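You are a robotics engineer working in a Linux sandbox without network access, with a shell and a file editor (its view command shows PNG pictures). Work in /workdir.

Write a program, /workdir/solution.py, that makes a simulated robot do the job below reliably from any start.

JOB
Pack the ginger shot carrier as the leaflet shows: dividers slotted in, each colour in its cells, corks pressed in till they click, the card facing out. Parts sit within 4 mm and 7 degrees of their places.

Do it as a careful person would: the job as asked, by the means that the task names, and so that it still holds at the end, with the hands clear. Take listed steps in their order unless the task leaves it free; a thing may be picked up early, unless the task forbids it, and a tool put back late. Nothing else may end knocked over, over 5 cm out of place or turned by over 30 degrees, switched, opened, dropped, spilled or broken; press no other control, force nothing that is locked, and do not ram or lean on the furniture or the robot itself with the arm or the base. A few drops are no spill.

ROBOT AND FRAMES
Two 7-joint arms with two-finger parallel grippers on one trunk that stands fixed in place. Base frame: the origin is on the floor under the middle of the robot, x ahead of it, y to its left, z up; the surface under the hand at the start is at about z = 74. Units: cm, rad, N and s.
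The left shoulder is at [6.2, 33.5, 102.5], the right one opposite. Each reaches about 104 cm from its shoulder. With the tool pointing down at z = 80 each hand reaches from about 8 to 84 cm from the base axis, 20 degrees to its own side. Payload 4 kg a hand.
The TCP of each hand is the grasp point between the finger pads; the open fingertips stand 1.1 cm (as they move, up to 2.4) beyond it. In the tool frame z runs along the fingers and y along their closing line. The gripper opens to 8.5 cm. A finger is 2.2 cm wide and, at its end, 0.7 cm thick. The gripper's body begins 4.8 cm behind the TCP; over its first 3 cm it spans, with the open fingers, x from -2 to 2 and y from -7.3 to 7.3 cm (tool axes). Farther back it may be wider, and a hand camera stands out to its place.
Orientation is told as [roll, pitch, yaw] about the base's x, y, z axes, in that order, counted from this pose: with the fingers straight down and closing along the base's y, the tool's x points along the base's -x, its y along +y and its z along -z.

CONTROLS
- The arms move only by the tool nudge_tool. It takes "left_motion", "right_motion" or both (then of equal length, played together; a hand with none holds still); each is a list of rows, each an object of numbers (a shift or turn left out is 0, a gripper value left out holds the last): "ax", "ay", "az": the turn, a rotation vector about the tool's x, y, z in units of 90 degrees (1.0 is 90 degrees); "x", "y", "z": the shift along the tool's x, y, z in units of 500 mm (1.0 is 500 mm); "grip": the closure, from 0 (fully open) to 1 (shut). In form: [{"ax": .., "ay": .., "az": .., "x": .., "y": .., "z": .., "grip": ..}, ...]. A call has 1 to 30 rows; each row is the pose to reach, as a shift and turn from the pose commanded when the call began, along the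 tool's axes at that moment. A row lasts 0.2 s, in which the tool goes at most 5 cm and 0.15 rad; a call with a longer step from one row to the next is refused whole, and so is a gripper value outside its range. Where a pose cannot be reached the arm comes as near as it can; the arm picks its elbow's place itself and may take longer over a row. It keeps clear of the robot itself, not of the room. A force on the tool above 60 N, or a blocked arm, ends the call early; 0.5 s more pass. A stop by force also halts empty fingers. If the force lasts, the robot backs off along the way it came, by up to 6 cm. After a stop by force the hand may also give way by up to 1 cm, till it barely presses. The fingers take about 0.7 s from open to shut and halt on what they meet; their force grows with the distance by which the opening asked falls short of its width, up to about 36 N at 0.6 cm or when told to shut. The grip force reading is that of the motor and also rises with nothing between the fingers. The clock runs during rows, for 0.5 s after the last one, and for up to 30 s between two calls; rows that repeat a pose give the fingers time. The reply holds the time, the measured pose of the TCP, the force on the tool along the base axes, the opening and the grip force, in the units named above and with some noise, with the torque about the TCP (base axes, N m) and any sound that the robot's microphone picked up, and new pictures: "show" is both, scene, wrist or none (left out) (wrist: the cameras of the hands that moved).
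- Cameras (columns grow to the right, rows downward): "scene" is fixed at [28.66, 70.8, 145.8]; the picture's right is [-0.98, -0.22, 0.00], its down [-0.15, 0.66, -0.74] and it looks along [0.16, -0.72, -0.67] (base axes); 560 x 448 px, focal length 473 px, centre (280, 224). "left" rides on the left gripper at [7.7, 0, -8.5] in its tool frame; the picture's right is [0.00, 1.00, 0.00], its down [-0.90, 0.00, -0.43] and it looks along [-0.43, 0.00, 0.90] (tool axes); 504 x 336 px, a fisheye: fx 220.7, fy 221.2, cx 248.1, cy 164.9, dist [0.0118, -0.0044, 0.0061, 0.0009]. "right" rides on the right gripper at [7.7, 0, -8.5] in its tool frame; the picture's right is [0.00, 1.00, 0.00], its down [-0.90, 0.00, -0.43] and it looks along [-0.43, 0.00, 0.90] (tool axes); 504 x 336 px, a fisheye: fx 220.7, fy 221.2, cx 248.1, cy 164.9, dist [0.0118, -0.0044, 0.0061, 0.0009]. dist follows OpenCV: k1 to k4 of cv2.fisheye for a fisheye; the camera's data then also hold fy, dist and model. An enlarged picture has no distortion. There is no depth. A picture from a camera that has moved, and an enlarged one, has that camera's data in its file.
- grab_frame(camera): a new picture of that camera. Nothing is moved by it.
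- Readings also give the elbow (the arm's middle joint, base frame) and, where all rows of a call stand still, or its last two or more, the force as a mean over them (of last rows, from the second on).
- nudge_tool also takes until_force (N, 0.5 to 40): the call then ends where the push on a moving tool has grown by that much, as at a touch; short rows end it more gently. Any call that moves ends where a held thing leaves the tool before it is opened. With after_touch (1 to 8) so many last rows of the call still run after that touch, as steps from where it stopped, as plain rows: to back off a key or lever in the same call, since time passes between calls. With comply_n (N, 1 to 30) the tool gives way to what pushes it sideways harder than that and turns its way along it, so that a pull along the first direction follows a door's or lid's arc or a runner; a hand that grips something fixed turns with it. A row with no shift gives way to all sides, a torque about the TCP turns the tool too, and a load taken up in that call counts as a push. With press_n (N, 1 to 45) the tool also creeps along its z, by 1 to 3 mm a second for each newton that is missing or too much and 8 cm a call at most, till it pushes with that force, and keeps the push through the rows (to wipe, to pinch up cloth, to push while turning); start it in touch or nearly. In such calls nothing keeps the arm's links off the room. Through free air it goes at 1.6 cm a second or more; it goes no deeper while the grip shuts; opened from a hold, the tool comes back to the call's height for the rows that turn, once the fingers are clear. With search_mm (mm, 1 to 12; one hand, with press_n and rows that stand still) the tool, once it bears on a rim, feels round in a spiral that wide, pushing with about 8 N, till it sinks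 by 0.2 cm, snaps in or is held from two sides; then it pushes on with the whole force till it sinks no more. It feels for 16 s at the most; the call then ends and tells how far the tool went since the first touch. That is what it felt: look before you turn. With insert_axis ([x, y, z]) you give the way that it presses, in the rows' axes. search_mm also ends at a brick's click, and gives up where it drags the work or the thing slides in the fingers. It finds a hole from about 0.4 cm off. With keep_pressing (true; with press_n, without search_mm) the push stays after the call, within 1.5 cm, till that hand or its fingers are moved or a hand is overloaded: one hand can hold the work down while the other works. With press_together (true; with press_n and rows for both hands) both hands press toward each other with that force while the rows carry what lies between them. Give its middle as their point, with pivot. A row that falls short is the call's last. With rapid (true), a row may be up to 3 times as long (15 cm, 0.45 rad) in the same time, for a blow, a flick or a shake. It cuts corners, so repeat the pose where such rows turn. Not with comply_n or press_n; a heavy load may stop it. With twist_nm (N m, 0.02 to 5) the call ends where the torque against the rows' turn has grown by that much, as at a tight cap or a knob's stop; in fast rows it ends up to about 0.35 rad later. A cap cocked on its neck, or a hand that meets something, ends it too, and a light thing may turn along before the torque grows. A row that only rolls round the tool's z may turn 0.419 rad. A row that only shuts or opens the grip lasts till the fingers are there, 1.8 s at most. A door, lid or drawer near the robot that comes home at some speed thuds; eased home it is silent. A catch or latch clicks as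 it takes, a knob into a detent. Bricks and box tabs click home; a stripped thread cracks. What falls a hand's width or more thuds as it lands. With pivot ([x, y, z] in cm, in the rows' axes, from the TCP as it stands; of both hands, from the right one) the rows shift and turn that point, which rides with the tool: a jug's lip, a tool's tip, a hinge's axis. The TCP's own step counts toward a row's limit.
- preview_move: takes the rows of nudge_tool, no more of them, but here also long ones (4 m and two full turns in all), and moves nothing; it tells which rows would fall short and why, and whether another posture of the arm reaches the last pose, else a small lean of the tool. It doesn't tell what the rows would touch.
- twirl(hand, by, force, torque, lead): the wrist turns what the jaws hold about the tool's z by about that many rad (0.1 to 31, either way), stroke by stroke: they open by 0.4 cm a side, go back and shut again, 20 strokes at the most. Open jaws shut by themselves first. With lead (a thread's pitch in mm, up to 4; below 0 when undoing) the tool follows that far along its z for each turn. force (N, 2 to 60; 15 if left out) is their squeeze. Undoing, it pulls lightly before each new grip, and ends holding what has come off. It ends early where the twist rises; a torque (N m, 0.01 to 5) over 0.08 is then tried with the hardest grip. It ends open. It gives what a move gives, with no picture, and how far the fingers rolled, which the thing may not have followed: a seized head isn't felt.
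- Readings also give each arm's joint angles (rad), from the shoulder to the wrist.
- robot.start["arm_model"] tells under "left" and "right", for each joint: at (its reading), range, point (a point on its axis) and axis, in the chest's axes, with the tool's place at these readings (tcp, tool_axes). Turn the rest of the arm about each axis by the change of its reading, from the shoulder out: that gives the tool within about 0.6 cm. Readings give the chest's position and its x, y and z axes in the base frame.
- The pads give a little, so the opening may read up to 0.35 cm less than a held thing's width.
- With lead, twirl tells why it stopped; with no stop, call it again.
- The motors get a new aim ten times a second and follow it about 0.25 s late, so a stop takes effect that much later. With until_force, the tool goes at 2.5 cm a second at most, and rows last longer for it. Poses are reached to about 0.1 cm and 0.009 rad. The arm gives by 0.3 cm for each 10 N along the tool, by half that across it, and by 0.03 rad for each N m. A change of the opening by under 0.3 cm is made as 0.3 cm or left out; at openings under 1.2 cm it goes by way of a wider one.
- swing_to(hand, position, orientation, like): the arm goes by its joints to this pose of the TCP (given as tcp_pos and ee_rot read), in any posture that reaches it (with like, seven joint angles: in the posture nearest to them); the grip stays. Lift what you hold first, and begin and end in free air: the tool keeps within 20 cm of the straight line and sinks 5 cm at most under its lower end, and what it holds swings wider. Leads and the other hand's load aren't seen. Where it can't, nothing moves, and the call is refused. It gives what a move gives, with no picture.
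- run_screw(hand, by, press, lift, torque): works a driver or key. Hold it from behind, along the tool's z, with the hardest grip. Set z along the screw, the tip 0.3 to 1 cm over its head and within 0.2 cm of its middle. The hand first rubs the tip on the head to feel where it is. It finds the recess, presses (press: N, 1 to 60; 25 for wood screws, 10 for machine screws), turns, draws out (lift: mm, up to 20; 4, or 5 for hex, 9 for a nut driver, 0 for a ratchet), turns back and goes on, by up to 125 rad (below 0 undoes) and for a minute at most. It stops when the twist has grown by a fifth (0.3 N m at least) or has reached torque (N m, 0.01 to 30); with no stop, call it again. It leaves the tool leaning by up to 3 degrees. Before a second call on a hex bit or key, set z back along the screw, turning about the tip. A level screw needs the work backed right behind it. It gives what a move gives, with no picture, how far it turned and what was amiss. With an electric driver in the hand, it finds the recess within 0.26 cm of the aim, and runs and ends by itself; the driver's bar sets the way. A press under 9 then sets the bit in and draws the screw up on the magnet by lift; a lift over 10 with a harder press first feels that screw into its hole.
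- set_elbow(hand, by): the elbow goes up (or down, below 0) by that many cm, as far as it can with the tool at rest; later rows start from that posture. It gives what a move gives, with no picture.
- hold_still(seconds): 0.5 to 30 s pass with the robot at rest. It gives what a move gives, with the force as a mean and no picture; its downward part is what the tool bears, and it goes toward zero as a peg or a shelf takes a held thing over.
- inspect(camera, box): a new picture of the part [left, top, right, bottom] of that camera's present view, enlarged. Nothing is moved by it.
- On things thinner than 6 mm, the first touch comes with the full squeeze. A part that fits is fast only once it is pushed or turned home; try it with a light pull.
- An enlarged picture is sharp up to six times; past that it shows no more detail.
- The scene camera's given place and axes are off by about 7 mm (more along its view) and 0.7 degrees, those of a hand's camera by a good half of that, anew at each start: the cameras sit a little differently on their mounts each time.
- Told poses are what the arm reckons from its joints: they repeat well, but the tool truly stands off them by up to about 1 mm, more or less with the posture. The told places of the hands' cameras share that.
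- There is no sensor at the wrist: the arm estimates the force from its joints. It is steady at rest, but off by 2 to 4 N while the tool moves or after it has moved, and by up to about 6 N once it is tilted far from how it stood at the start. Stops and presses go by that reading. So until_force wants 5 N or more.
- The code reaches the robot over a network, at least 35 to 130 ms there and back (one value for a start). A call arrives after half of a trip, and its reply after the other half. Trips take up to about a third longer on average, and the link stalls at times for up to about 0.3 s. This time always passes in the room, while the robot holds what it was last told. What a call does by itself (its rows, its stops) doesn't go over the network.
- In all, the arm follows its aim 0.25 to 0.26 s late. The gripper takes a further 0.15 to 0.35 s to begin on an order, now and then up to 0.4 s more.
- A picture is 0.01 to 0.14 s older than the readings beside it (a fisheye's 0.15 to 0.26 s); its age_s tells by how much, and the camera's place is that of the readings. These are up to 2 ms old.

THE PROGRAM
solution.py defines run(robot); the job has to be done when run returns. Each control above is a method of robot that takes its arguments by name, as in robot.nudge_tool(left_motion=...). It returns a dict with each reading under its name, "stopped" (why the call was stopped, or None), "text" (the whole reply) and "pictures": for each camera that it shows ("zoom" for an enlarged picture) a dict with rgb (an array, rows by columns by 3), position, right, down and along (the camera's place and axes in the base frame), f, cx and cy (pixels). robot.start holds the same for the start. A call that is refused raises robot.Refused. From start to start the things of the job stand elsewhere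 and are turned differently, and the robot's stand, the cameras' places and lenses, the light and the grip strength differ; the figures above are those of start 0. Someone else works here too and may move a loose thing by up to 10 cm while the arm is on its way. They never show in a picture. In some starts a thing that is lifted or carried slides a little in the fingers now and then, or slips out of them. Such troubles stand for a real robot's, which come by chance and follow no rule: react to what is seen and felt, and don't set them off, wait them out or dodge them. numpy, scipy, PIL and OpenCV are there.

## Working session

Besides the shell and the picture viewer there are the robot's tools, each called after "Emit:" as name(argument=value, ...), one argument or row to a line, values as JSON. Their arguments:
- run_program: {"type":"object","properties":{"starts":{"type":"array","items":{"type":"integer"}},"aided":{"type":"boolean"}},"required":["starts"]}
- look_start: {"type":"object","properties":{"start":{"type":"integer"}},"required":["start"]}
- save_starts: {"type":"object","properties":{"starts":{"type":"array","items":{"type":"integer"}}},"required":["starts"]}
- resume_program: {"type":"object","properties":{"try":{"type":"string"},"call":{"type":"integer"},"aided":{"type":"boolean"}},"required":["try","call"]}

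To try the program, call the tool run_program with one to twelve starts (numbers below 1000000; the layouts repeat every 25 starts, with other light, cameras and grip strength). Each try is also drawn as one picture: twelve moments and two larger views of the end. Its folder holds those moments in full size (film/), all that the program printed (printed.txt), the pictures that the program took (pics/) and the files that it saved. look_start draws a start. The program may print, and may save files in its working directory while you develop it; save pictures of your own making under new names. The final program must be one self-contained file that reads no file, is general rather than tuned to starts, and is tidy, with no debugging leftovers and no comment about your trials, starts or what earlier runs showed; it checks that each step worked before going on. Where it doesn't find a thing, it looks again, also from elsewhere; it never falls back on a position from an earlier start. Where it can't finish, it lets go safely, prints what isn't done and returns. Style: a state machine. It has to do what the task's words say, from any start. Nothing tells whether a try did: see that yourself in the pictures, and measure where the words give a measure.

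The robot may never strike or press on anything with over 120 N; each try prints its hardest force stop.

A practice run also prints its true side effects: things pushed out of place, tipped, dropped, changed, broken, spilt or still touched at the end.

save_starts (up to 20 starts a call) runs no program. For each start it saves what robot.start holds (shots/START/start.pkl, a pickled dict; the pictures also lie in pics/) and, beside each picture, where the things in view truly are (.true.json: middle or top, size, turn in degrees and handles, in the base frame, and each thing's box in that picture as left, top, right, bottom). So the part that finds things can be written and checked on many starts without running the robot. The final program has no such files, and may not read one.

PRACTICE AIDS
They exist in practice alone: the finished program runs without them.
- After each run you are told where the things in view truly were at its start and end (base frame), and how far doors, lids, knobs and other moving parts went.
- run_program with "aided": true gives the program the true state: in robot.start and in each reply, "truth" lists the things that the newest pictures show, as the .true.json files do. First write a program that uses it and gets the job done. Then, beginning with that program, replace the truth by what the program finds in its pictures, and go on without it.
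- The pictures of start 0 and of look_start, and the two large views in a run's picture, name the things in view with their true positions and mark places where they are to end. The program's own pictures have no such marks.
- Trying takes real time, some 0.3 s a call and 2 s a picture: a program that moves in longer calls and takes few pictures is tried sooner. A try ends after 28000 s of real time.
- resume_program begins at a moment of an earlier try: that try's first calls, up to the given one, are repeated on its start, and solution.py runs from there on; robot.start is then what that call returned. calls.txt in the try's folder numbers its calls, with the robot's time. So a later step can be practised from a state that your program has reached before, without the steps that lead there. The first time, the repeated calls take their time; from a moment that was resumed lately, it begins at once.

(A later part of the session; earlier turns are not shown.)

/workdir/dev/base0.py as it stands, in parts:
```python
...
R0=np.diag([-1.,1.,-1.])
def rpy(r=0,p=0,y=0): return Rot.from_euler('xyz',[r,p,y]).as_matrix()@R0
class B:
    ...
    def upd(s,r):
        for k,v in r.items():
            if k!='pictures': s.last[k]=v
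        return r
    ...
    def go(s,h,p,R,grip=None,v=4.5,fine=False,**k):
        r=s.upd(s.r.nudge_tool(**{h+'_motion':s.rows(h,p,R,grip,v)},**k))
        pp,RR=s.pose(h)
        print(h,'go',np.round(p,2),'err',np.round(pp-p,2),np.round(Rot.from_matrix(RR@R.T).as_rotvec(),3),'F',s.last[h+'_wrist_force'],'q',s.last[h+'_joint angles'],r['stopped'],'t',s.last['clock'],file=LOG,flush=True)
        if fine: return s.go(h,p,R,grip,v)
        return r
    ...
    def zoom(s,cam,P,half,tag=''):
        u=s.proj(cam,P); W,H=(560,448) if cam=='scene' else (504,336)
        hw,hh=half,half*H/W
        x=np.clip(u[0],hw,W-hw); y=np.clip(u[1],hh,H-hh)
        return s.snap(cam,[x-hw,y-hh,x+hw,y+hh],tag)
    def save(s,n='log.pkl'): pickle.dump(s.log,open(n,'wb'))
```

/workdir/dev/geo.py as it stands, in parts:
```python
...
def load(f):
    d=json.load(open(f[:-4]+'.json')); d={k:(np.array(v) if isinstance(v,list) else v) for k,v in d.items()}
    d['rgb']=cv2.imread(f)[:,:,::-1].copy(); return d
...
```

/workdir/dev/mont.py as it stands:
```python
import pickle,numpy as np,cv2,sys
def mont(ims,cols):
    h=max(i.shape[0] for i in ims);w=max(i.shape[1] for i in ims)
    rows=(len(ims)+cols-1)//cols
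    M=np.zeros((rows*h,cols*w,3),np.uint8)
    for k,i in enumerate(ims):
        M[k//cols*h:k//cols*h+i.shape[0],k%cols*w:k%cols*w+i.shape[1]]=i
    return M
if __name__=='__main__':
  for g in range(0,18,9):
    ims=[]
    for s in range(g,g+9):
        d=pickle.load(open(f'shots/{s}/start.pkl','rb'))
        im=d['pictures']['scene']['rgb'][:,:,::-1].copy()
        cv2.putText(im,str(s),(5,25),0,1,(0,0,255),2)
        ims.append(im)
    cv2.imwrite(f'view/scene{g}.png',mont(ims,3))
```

View /workdir/view/a.png

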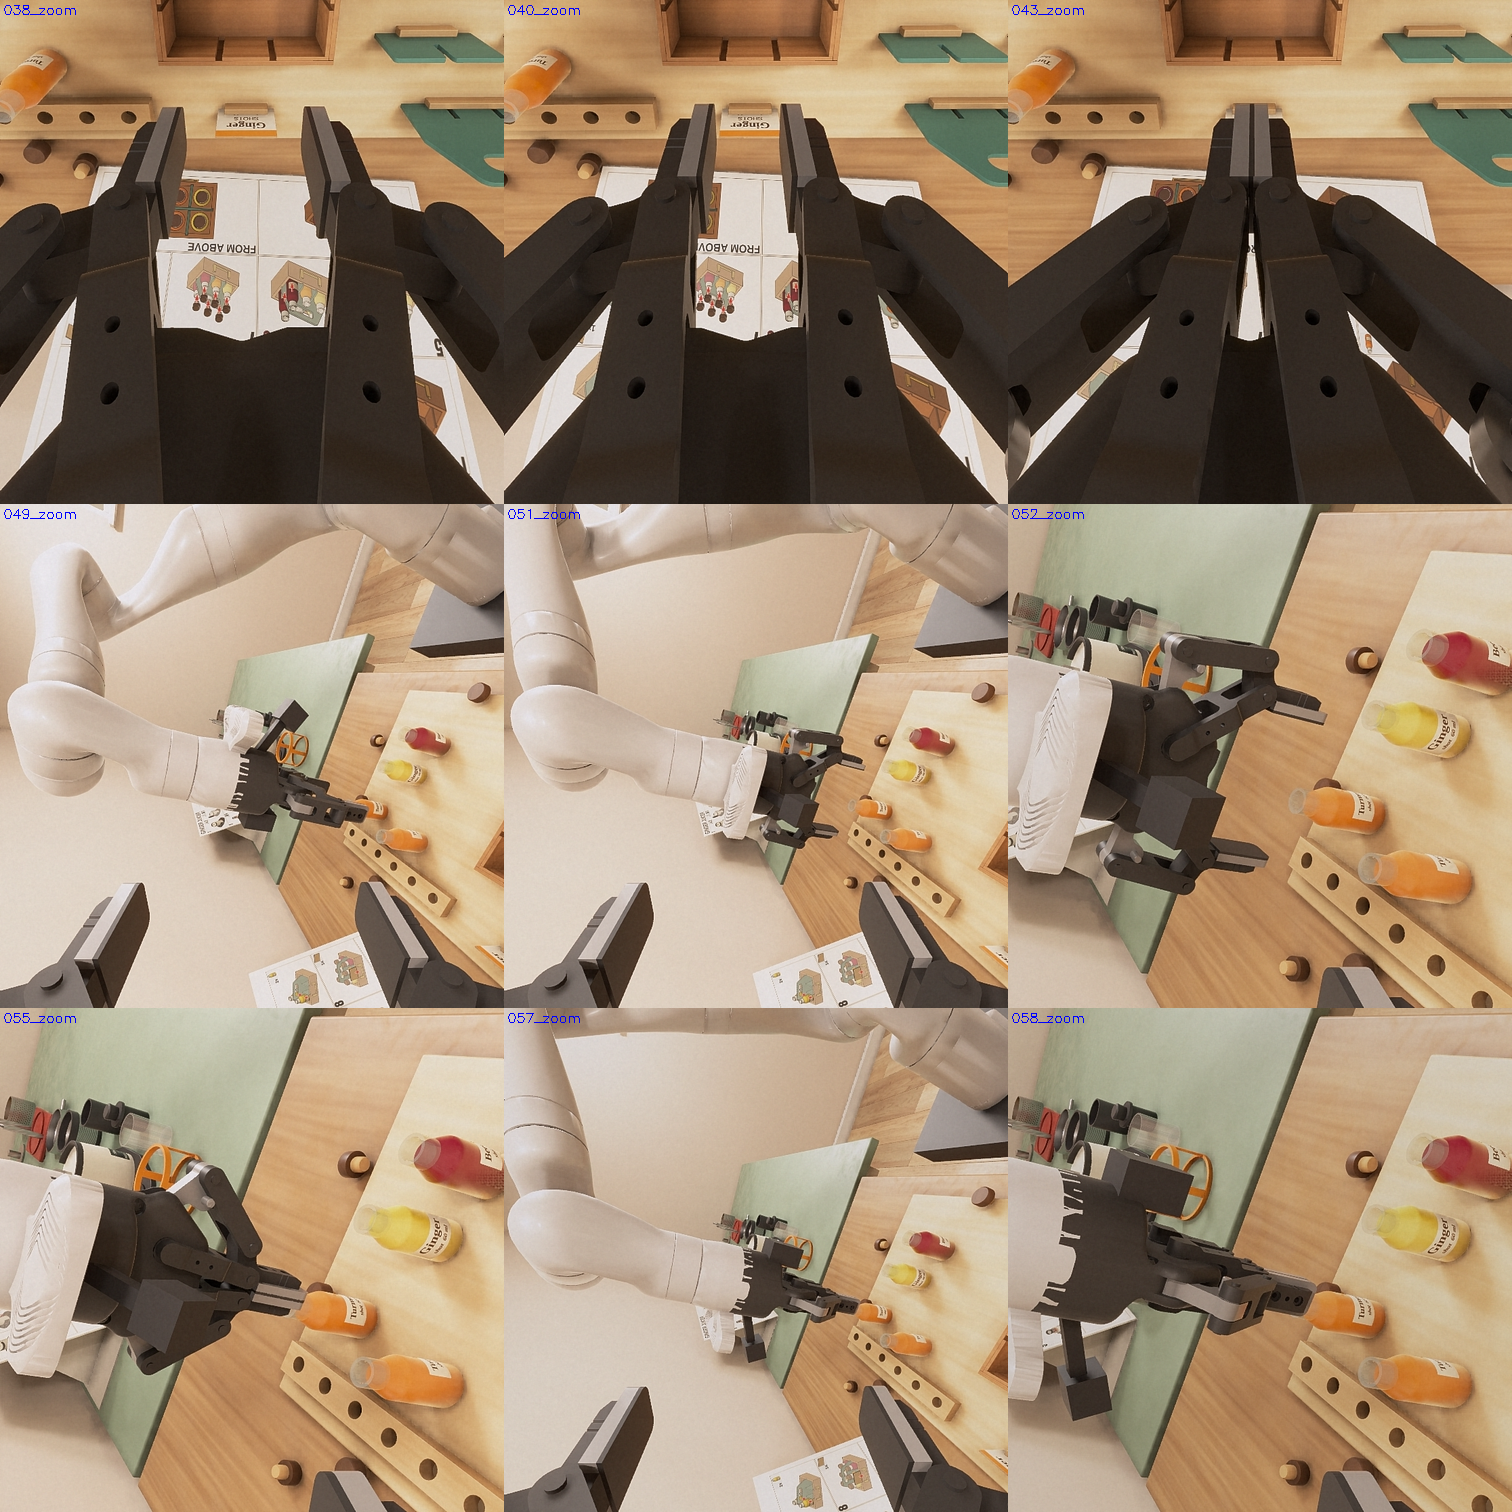

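```bash
cd /workdir; cat > dev/fit0.py <<'E'
import numpy as np, cv2, pickle,sys
from scipy.spatial.transform import Rotation as Rot
from scipy.optimize import least_squares
sys.path.insert(0,'dev')
from mont import mont
np.set_printoptions(precision=3,suppress=True,linewidth=160)
class Cam:
    def __init__(s,p):
        s.im=p['rgb'].astype(np.float32); s.o=np.array(p['position']); s.A=np.array([p['right'],p['down'],p['along']]); s.f=p['f']; s.c=np.array([p['cx'],p['cy']])
        s.g=cv2.GaussianBlur(np.log(s.im+12),(0,0),0.8)
    def pose(s,h):
        return s.o+h[:3]@s.A, Rot.from_rotvec(h[3:6]).as_matrix().T@s.A
    def proj(s,P,h):
        o,A=s.pose(h); v=(P-o)@A.T; return s.c+s.f*v[...,:2]/v[...,2:]
    def ray(s,u,h):
        o,A=s.pose(h); v=np.append((np.array(u)-s.c)/s.f,1)@A; return o,v/np.linalg.norm(v)
def search(c,u,n,R):
    t=np.arange(-R-1,R+1.01,.5); tn=np.stack([-n[:,1],n[:,0]],1)
    pr=0
    for k in (-1.5,0,1.5):
        q=(u[:,None]+t[None,:,None]*n[:,None]+k*tn[:,None]-.5).astype(np.float32)
        pr=pr+cv2.remap(c.g,q[...,0],q[...,1],cv2.INTER_LINEAR,borderMode=cv2.BORDER_REPLICATE)/3
    g=np.linalg.norm(pr[:,2:]-pr[:,:-2],axis=2); t=t[1:-1]
    i=np.argmax((g*np.exp(-.5*(t/(R*.8))**2))[:,1:-1],1)+1; r=np.arange(len(u))
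    a,b,d=g[r,i-1],g[r,i],g[r,i+1]
    ok=(b>=a)&(b>=d)&(b>.03)&(u.min(1)>R+2)&(u.max(1)<502-R)
    off=t[i]+.5*np.clip((a-d)/(2*(a-2*b+d)-1e-9),-1,1)
    return u+off[:,None]*n,ok,b
def hidden(P,o,boxes):
    d=o-P; hid=np.zeros(len(P),bool)
    for lo,hi in boxes:
        t1=(np.array(lo)+.03-P)/d; t2=(np.array(hi)-.03-P)/d
        a=np.minimum(t1,t2).max(1); b=np.maximum(t1,t2).min(1); hid|=(a<b)&(b>0)&(a<1)
    return hid
def samples(segs,ns):
    P=[];T=[]
    for (a,b),n in zip(segs,ns):
        a=np.array(a,float);b=np.array(b,float); t=np.linspace(.08,.92,n)[:,None]; P.append(a+t*(b-a)); T.append(np.tile((b-a)/np.linalg.norm(b-a),(n,1)))
    return np.concatenate(P),np.concatenate(T)
def draw(c,u,tg,ok,sc=1):
    im=cv2.resize(c.im.astype(np.uint8)[:,:,::-1],None,fx=sc,fy=sc,interpolation=cv2.INTER_CUBIC)
    for p in u: cv2.circle(im,tuple((p*sc).astype(int)),0,(255,0,0),-1)
    return im
E
cat > dev/crate0.py <<'E'
from fit0 import *
L=[l for l in pickle.load(open('runs/006_start0/log.pkl','rb')) if l['tag']=='crate']
C=[Cam(l['pic']) for l in L]
names='cx cy yaw top ox oy ix iy sy sw sd sw2 sd2 bot'.split()
x0=np.array([0,0,0,0,0,0,43.3,1,0,80.5,5.75,8.35,4.85,7.45,2.6,.35,5.25,.35,7.85,75.])
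def model(x):
    cx,cy,yaw,top,ox,oy,ix,iy,sy,sw,sd,sw2,sd2,bot=x[6:]
    S=[];N=[]
    for s in (-1,1):
        for z in (top,bot):
            S+=[((s*ox,-oy,z),(s*ox,oy,z)),((-ox,s*oy,z),(ox,s*oy,z))];N+=[30,20]
        for a,b in((-iy,-sy-sw),(-sy+sw,sy-sw),(sy+sw,iy)): S.append(((s*ix,a,top),(s*ix,b,top)));N.append(8)
        for t in(-1,1):
            S.append(((s*ox,t*oy,bot),(s*ox,t*oy,top)));N.append(10)
            S.append(((t*sw2,s*iy,top),(t*ix,s*iy,top)));N.append(8)
            S.append(((t*sw2,s*iy,top),(t*sw2,s*iy,top-4)));N.append(8)
            S.append(((s*sd,t*sy-sw,top),(s*sd,t*sy+sw,top)));N.append(3)
            for k in(-1,1): S.append(((s*ix,t*sy+k*sw,top),(s*ix,t*sy+k*sw,top-4)));N.append(8)
        S.append(((-sw2,s*sd2,top),(sw2,s*sd2,top)));N.append(3)
    P,T=samples(S,N); R=Rot.from_euler('z',yaw).as_matrix()
    B=[((-ox,-oy,bot),(-sd,oy,top)),((sd,-oy,bot),(ox,oy,top)),((-ox,-oy,bot),(ox,-sd2,top)),((-ox,sd2,bot),(ox,oy,top)),((-ox,-oy,bot),(ox,oy,bot+.6))]
    for s in(-1,1):
        for a,b in((-iy,-sy-sw),(-sy+sw,sy-sw),(sy+sw,iy)): B.append(((min(s*ix,s*sd),a,bot),(max(s*ix,s*sd),b,top)))
        for a,b in((-ix,-sw2),(sw2,ix)): B.append(((a,min(s*iy,s*sd2),bot),(b,max(s*iy,s*sd2),top)))
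    return P@R.T+[cx,cy,0],T@R.T,[(np.array(a)+[cx,cy,0],np.array(b)+[cx,cy,0]) for a,b in B]
x=x0.copy()
for R,free in ((16,10),(12,10),(8,10),(6,20),(4,20),(3,20),(2,20),(2,20)):
    P,T,B=model(x); obs=[]
    for c in C:
        u=c.proj(P,x[:6]); t=c.proj(P+.01*T,x[:6])-u; t/=np.linalg.norm(t,axis=1)[:,None]; n=np.stack([-t[:,1],t[:,0]],1)
        tg,ok,g=search(c,u,n,R); ok&=~hidden(P,c.o,B); obs.append((tg,n,ok,g))
    def res(y):
        xx=np.r_[y,x[free:]]; P=model(xx)[0]
        return np.concatenate([(((c.proj(P,xx[:6])-tg)*n).sum(1)*np.minimum(g/.12,1))[ok] for c,(tg,n,ok,g) in zip(C,obs)])
    s=least_squares(res,x[:free],loss='cauchy',f_scale=R/4,x_scale='jac'); x[:free]=s.x
    print(R,np.median(abs(s.fun)).round(3),len(s.fun),x[:3],x[3:6]*57.3)
print(dict(zip(names,x[6:].round(3).tolist())))
P,T,B=model(x)
cv2.imwrite('view/a.png',mont([draw(c,c.proj(P,x[:6])[~hidden(P,c.o,B)],0,0) for c in C[:6]],3))
# per-view residual shift
for c,(tg,n,ok,g) in zip(C,obs):
    s=least_squares(lambda y:(((c.proj((P-P.mean(0))@Rot.from_rotvec([0,0,y[3]]).as_matrix().T+P.mean(0)+y[:3],x[:6])-tg)*n).sum(1))[ok],np.zeros(4),loss='cauchy',f_scale=.5); print(s.x,np.median(abs(s.fun)).round(2))
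np.save('dev/he0.npy',x[:6])
E
python3 dev/crate0.py
```

```text
16 3.319 4010 [ 0.092 -0.596 -0.369] [-0.647  0.307 -1.814]
12 1.997 3764 [ 0.106 -0.635 -0.366] [-0.516  0.403 -2.179]
8 1.198 3720 [ 0.114 -0.578 -0.343] [-0.358  0.417 -2.247]
6 0.806 3586 [ 0.094 -0.647 -0.161] [-0.473  0.395 -1.752]
4 0.653 3375 [ 0.08  -0.678 -0.132] [-0.545  0.408 -1.581]
3 0.536 2986 [ 0.057 -0.688 -0.104] [-0.569  0.439 -1.381]
2 0.398 2267 [ 0.053 -0.703 -0.1  ] [-0.613  0.44  -1.273]
2 0.384 2257 [ 0.054 -0.706 -0.089] [-0.618  0.422 -1.143]
{'cx': 42.988, 'cy': 1.038, 'yaw': 0.032, 'top': 80.607, 'ox': 5.686, 'oy': 8.253, 'ix': 4.813, 'iy': 7.373, 'sy': 2.532, 'sw': 0.32, 'sd': 5.239, 'sw2': 0.337, 'sd2': 7.766, 'bot': 75.4}
[ 0.028 -0.067  0.003 -0.003] 0.18
[-0.017  0.064  0.075 -0.002] 0.27
[-0.011  0.021 -0.05  -0.002] 0.24
[-0.058  0.012  0.064  0.001] 0.23
[ 0.012  0.025 -0.056  0.003] 0.22
[-0.073 -0.018  0.079  0.001] 0.34
[ 0.005  0.046 -0.017  0.001] 0.23
[ 0.03   0.007 -0.029  0.004] 0.21
[0.031 0.014 0.013 0.001] 0.28
[-0.011 -0.023  0.008 -0.001] 0.35
[-0.003 -0.065  0.011 -0.003] 0.22
[-0.014 -0.076 -0.043  0.001] 0.5
[-0.01   0.022  0.138 -0.01 ] 0.33
[-0.019  0.003  0.001  0.   ] 0.29
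```

View /workdir/view/a.png

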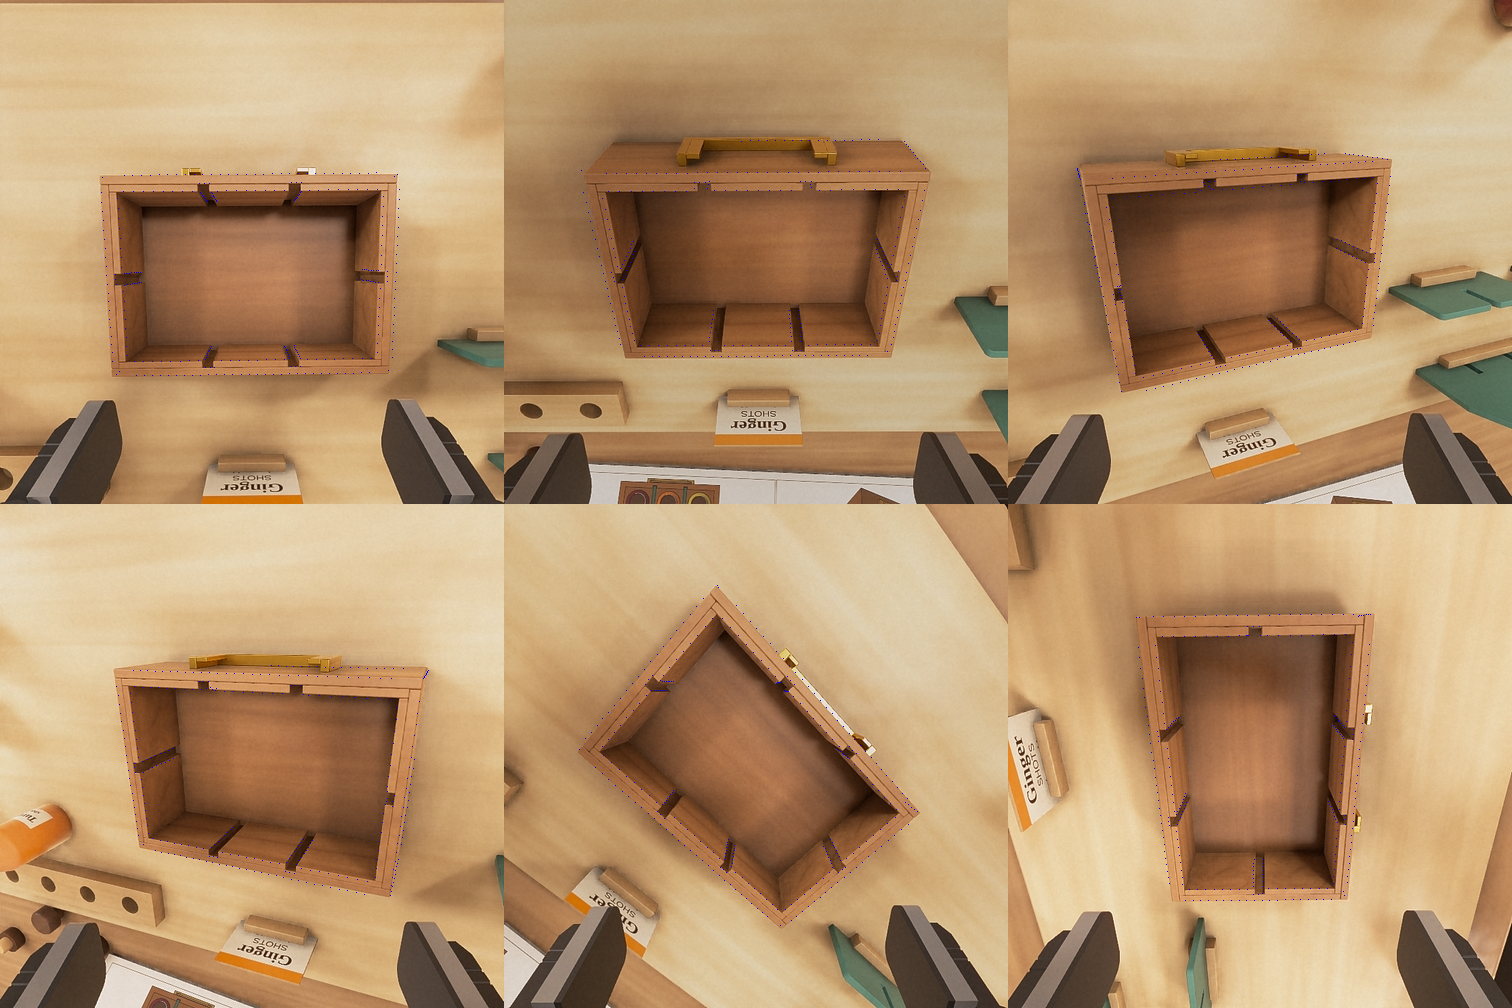

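```bash
cd /workdir; sed -i 's/for R,free in .*/for R,free in ((16,10),(12,10),(8,10),(8,10),(8,10))+((6,20),)*8+((4,20),)*8+((3,20),)*5:/' dev/crate0.py; python3 dev/crate0.py | tail -22
```

```text
4 0.637 3348 [ 0.071 -0.679 -0.098] [-0.538  0.412 -1.449]
4 0.628 3335 [ 0.058 -0.681 -0.102] [-0.542  0.465 -1.618]
3 0.526 2979 [ 0.06  -0.693 -0.111] [-0.581  0.422 -1.314]
3 0.523 2959 [ 0.057 -0.695 -0.109] [-0.591  0.43  -1.289]
3 0.514 2987 [ 0.051 -0.703 -0.103] [-0.611  0.441 -1.284]
3 0.517 2968 [ 0.046 -0.699 -0.107] [-0.602  0.45  -1.258]
3 0.518 2977 [ 0.052 -0.695 -0.092] [-0.589  0.447 -1.308]
{'cx': 42.987, 'cy': 1.038, 'yaw': 0.035, 'top': 80.602, 'ox': 5.692, 'oy': 8.254, 'ix': 4.818, 'iy': 7.37, 'sy': 2.531, 'sw': 0.319, 'sd': 5.23, 'sw2': 0.338, 'sd2': 7.771, 'bot': 75.413}
[ 0.034 -0.103 -0.025 -0.003] 0.23
[-0.014  0.129  0.089 -0.002] 0.44
[-0.071  0.006 -0.03  -0.008] 0.38
[-0.066  0.007  0.069  0.001] 0.34
[ 0.017  0.028 -0.067  0.004] 0.25
[-0.086 -0.022  0.086  0.001] 0.27
[ 0.005  0.124 -0.052  0.001] 0.29
[ 0.053  0.007 -0.02   0.006] 0.23
[0.037 0.021 0.017 0.002] 0.26
[-0.016 -0.022  0.017 -0.001] 0.45
[-0.005 -0.076 -0.008 -0.003] 0.21
[-0.047 -0.102 -0.133 -0.005] 0.67
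[-0.012  0.017  0.165 -0.013] 0.32
[-0.03   0.002  0.006  0.   ] 0.35
```

```bash
cd /workdir; cat dev/base0.py > solution.py; cat >> solution.py <<'E'
def lookat(P,d,yaw,tilt=0,roll=0):
    R=Rot.from_euler('z',yaw).as_matrix()@Rot.from_euler('xy',[roll,tilt]).as_matrix()@R0
    c=np.array(P)-d*R@np.array([-.3,0,.954])
    return c-R@np.array([7.7,0,-8.5]),R
def run(robot):
    b=B(robot); C=np.array([43,1,80.5])
    b.go('right',[40,-38,100],rpy())
    for yaw,tilt,roll,d,dx,dy in ((0,.3,0,22,0,0),(0,0,0,24,0,10),(0,0,0,24,0,-10),(0,0,0,24,6,0),(0,-.2,0,26,0,0),(0,0,.4,24,0,0),(0,0,-.4,24,0,0),(1.57,0,0,23,10,0),(1.57,0,0,23,-10,0),(1.57,.4,0,22,0,0),(3.1,0.2,0,23,0,10),(3.1,0.2,0,23,0,-10),(3.1,-.2,0,25,0,0),(1.5,0,0,32,0,0)):
        p,R=lookat(C+[dx,dy,0],d,yaw,tilt,roll)
        b.go('left',p,R)
        if dy: b.zoom('left',C,110*24/d,'early')
        b.upd(robot.hold_still(seconds=1)); b.zoom('left',C,110*24/d,'crate')
    b.save()
E
```

```text
(no output)
```

Emit:
run_program(
  starts=[0],
  aided=true,
)

```text
start 0: the program ran to its end; ended at 50 s after 47 calls; force stops 0; side effects: none; picture: runs/007_start0/film.png
truly, at the start (base frame, cm): short divider middle [48.0, 34.0, 78.1], turned -90.0 degrees; short divider middle [48.0, 20.0, 78.1], turned -90.0 degrees; handle divider middle [57.0, 27.0, 81.2], turned -90.0 degrees; ginger shot bottle middle [40.4, -27.6, 79.6], turned -174.0 degrees; ginger shot bottle middle [38.2, 38.0, 79.6], turned 78.0 degrees; turmeric shot bottle middle [50.1, -32.3, 79.6], turned -113.0 degrees; turmeric shot bottle middle [51.3, -20.8, 79.6], turned -69.0 degrees; beetroot shot bottle middle [27.5, 22.3, 79.6], turned -174.0 degrees; beetroot shot bottle middle [34.3, -26.0,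 79.6], turned -96.0 degrees; label card middle [57.5, 1.0, 77.6], turned -90.0 degrees; cork stopper middle [49.9, -37.6, 76.3], turned -4.0 degrees; cork stopper middle [63.1, -24.8, 75.3], turned 133.0 degrees; cork stopper middle [69.0, -33.0, 75.3], turned 80.0 degrees; cork stopper middle [25.4, -22.6, 76.3], turned 11.0 degrees; cork stopper middle [36.4, -42.1, 75.4], turned -170.0 degrees; cork stopper middle [66.2, -19.8, 75.3], turned -43.0 degrees
truly, at the end (base frame, cm): short divider middle [48.0, 34.0, 78.1], turned -90.0 degrees; short divider middle [48.0, 20.0, 78.1], turned -90.0 degrees; handle divider middle [57.0, 27.0, 81.2], turned -90.0 degrees; ginger shot bottle middle [40.4, -27.6, 79.6], turned -174.0 degrees; ginger shot bottle middle [38.2, 38.0, 79.6], turned 78.0 degrees; turmeric shot bottle middle [50.1, -32.3, 79.6], turned -113.0 degrees; turmeric shot bottle middle [51.3, -20.8, 79.6], turned -69.0 degrees; beetroot shot bottle middle [27.5, 22.3, 79.6], turned -174.0 degrees; beetroot shot bottle middle [34.3, -26.0, 79.6], turned -96.0 degrees; label card middle [57.5, 1.0, 77.6], turned -90.0 degrees; cork stopper middle [49.9, -37.6, 76.3], turned -4.0 degrees; cork stopper middle [63.1, -24.8, 75.3], turned 133.0 degrees; cork stopper middle [69.0, -33.0, 75.3], turned 80.0 degrees; cork stopper middle [25.4, -22.6, 76.3], turned 11.0 degrees; cork stopper middle [36.4, -42.1, 75.4], turned -170.0 degrees; cork stopper middle [66.2, -19.8, 75.3], turned -43.0 degrees
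```

```bash
cd /workdir; sed -i 's/006_start0/007_start0/' dev/crate0.py; sed -i "s/43.3,1,0,80.5,5.75,8.35,4.85,7.45,2.6,.35,5.25,.35,7.85,75./43.,1,0.03,80.5,5.7,8.25,4.82,7.37,2.53,.33,5.25,.33,7.8,75./;s/x0=np.array(\[0,0,0,0,0,0/x0=np.array([0,-.6,-.1,-.01,.007,-.01/" dev/crate0.py; python3 dev/crate0.py | tail -17; python3 - <<'E'
import pickle,cv2,numpy as np
L=pickle.load(open('runs/007_start0/log.pkl','rb'))
for a,b in zip(L,L[1:]):
    if a['tag']=='early':
        g=lambda l:cv2.cvtColor(l['pic']['rgb'],cv2.COLOR_RGB2GRAY).astype(np.float32)
        print(np.round(cv2.phaseCorrelate(g(a),g(b))[0],2),np.round(b['pic']['position']-a['pic']['position'],2),np.round(b['pic']['along']-a['pic']['along'],4),a['pic']['cx'],b['pic']['cx'],a['pic']['cy'],b['pic']['cy'])
E
```

```text
3 0.276 3871 [ 0.146 -0.438 -0.188] [-0.03  -0.078  0.414]
3 0.278 3857 [ 0.144 -0.439 -0.186] [-0.03  -0.075  0.415]
{'cx': 42.93, 'cy': 0.998, 'yaw': 0.001, 'top': 80.611, 'ox': 5.724, 'oy': 8.283, 'ix': 4.856, 'iy': 7.397, 'sy': 2.549, 'sw': 0.328, 'sd': 5.259, 'sw2': 0.333, 'sd2': 7.801, 'bot': 75.083}
[-0.005 -0.012 -0.01  -0.001] 0.18
[-0.009 -0.017  0.012  0.001] 0.2
[ 0.     0.012 -0.047  0.001] 0.16
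[-0.002  0.001 -0.006 -0.001] 0.19
[ 0.02   0.02  -0.026  0.   ] 0.18
[-0.028 -0.01  -0.017  0.   ] 0.18
[ 0.053  0.012 -0.015  0.001] 0.17
[ 0.006  0.022  0.011 -0.002] 0.13
[ 0.002 -0.006 -0.006 -0.   ] 0.14
[0.096 0.008 0.028 0.   ] 0.16
[ 0.023  0.003 -0.017  0.   ] 0.17
[-0.001 -0.016  0.03  -0.001] 0.14
[-0.004 -0.016  0.03  -0.002] 0.18
[-0.014 -0.01   0.028 -0.002] 0.17
[ 0.03 -0.98] [-0.02  0.01 -0.03] [-0.0013  0.0004 -0.0007] 467.4 467.4 329.0 327.9
[ 0.65 -0.61] [-0.04  0.08  0.04] [ 0.0008 -0.0034  0.0004] 38.5 38.5 325.6 325.6
[2.54 3.3 ] [ 0.03 -0.05  0.03] [ 0.0009  0.0009 -0.0002] 37.2 38.7 332.8 332.5
[2.78 1.55] [-0.01 -0.01 -0.02] [0.     0.0005 0.0001] 464.8 465.2 314.2 313.9
```

```bash
cd /workdir; cat >> dev/base0.py <<'E'
def lookat(P,d,yaw,tilt=0,roll=0):
    R=Rot.from_euler('z',yaw).as_matrix()@Rot.from_euler('xy',[roll,tilt]).as_matrix()@R0
    c=np.array(P)-d*R@np.array([-.3,0,.954])
    return c-R@np.array([7.7,0,-8.5]),R
def still(b,t=.6): b.upd(b.r.hold_still(seconds=t))
E
cat dev/base0.py > solution.py; cat >> solution.py <<'E'
def run(robot):
    b=B(robot); C=np.array([43,1,80.5])
    b.go('right',[40,-38,100],rpy())
    def L(h,p,R,*zs):
        b.go(h,p,R); still(b)
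        for P,half,tag in zs: b.zoom(h,P,half,tag)
    L('left',[43,1,88],rpy(),([37,4.3,80],42,'hold'),([37,-2.3,80],42,'hold'),([37,1,79],90,'hold'))
    L('left',[45,1,88],rpy(),([37,4.3,80],42,'hold'),([37,-2.3,80],42,'hold'))
    L('left',[33,1,84],rpy(0,-.3,0),([37,1,78],80,'holdf'))
    L('left',[35,1,95],rpy())
    L('left',[53,1,84],rpy(0,-.3,0),([57.5,1,78],80,'card'))
    L('left',[45,20,95],rpy())
    L('left',[43,20,83],rpy(0,-.4,0),([48,20,78],100,'short'),([48,20,81],42,'short'),([48,15,75.5],42,'short'))
    L('left',[45,27,97],rpy())
    L('left',[53,27,93],rpy(0,-.3,0),([57,27,81],100,'handle'),([57,29.5,76.5],42,'handle'))
    L('left',[62,27,95],rpy(0,0,0),([57,27,76],100,'handletop'),([48,20,78],60,'shorttop'))
    L('left',[38,38,95],rpy())
    L('left',[36,38,88],rpy(0,-.5,0),([38.2,38,80],70,'bottle'),([38.2,38,84],42,'bottle'))
    L('left',[44,38,91],rpy(0,0,0),([38.2,38,84],42,'bottle'))
    L('left',[44,35,105],rpy(0,0,0))
    for yaw,tilt,roll,d,dx,dy in ((0,0,0,24,0,10),(0,0,0,24,0,-10),(0,-.2,0,26,0,0),(0,.4,0,24,0,0),(-1.57,0,0,23,10,0),(-3.1,0.2,0,23,0,10),(-3.1,-.2,0,25,0,0),(-1.57,0,0,23,-10,0)):
        L('right',*lookat(C+[dx,dy,0],d,yaw,tilt,roll),(C,110*24/d,'crate'))
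    L('right',[36,-42,95],rpy())
    L('right',[44,-42,80],rpy(),([36.4,-42.1,75.4],42,'cork90'))
    L('right',[36,-42,85],rpy(0,0,-1.4))
    L('right',[36,-47,80],rpy(0,0,-1.4),([36.4,-42.1,75.4],42,'cork90'))
    L('right',[36,-42,95],rpy(0,0,-1.4))
    L('right',[25,-20,95],rpy(0,0,-1.57))
    L('right',[25.4,-20,80],rpy(.6*0,-.5,-1.57),([25.4,-22.6,76.3],42,'cork0'))
    L('right',[25,-20,95],rpy(0,0,-1.57))
    L('right',[66,-28,95],rpy(0,0,0),([58,-24,76],130,'rack'))
    L('right',[67,-33,80],rpy(0,-.4,0),([69,-33,75.3],42,'cork180'))
    L('right',[50,-33,100],rpy(0,-.4,0),([75,0,85],150,'leaf'))
    b.save()
E
```

```text
(no output)
```

Emit:
run_program(
  starts=[0],
  aided=true,
)

```text
start 0: the program ran to its end; ended at 105 s after 98 calls; force stops 0; side effects: none; picture: runs/008_start0/film.png
truly, at the start (base frame, cm): short divider middle [48.0, 34.0, 78.1], turned -90.0 degrees; short divider middle [48.0, 20.0, 78.1], turned -90.0 degrees; handle divider middle [57.0, 27.0, 81.2], turned -90.0 degrees; ginger shot bottle middle [40.4, -27.6, 79.6], turned -174.0 degrees; ginger shot bottle middle [38.2, 38.0, 79.6], turned 78.0 degrees; turmeric shot bottle middle [50.1, -32.3, 79.6], turned -113.0 degrees; turmeric shot bottle middle [51.3, -20.8, 79.6], turned -69.0 degrees; beetroot shot bottle middle [27.5, 22.3, 79.6], turned -174.0 degrees; beetroot shot bottle middle [34.3, -26.0, 79.6], turned -96.0 degrees; label card middle [57.5, 1.0, 77.6], turned -90.0 degrees; cork stopper middle [49.9, -37.6, 76.3], turned -4.0 degrees; cork stopper middle [63.1, -24.8, 75.3], turned 133.0 degrees; cork stopper middle [69.0, -33.0, 75.3], turned 80.0 degrees; cork stopper middle [25.4, -22.6, 76.3], turned 11.0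 degrees; cork stopper middle [36.4, -42.1, 75.4], turned -170.0 degrees; cork stopper middle [66.2, -19.8, 75.3], turned -43.0 degrees
truly, at the end (base frame, cm): short divider middle [48.0, 34.0, 78.1], turned -90.0 degrees; short divider middle [48.0, 20.0, 78.1], turned -90.0 degrees; handle divider middle [57.0, 27.0, 81.2], turned -90.0 degrees; ginger shot bottle middle [40.4, -27.6, 79.6], turned -174.0 degrees; ginger shot bottle middle [38.2, 38.0, 79.6], turned 78.0 degrees; turmeric shot bottle middle [50.1, -32.3, 79.6], turned -113.0 degrees; turmeric shot bottle middle [51.3, -20.8, 79.6], turned -69.0 degrees; beetroot shot bottle middle [27.5, 22.3, 79.6], turned -174.0 degrees; beetroot shot bottle middle [34.3, -26.0, 79.6], turned -96.0 degrees; label card middle [57.5, 1.0, 77.6], turned -90.0 degrees; cork stopper middle [49.9, -37.6, 76.3], turned -4.0 degrees; cork stopper middle [63.1, -24.8, 75.3], turned 133.0 degrees; cork stopper middle [69.0, -33.0, 75.3], turned 80.0 degrees; cork stopper middle [25.4, -22.6, 76.3], turned 11.0 degrees; cork stopper middle [36.4, -42.1, 75.4], turned -170.0 degrees; cork stopper middle [66.2, -19.8, 75.3], turned -43.0 degrees
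```

```bash
cd /workdir; d=$(ls -d runs/* | tail -1); python3 - <<'E'
import pickle,cv2,sys
sys.path.insert(0,'dev')
from mont import mont
L=pickle.load(open('runs/008_start0/log.pkl','rb'))
ims=[]
for i,l in enumerate(L):
    if l['tag']=='crate': continue
    im=l['pic']['rgb'][:,:,::-1].copy(); cv2.putText(im,f"{i} {l['tag']}",(3,14),0,.5,(255,0,0),1); ims.append(im)
cv2.imwrite('view/a.png',mont(ims[:12],4));cv2.imwrite('view/b.png',mont(ims[12:],4))
E
```

```text
(no output)
```

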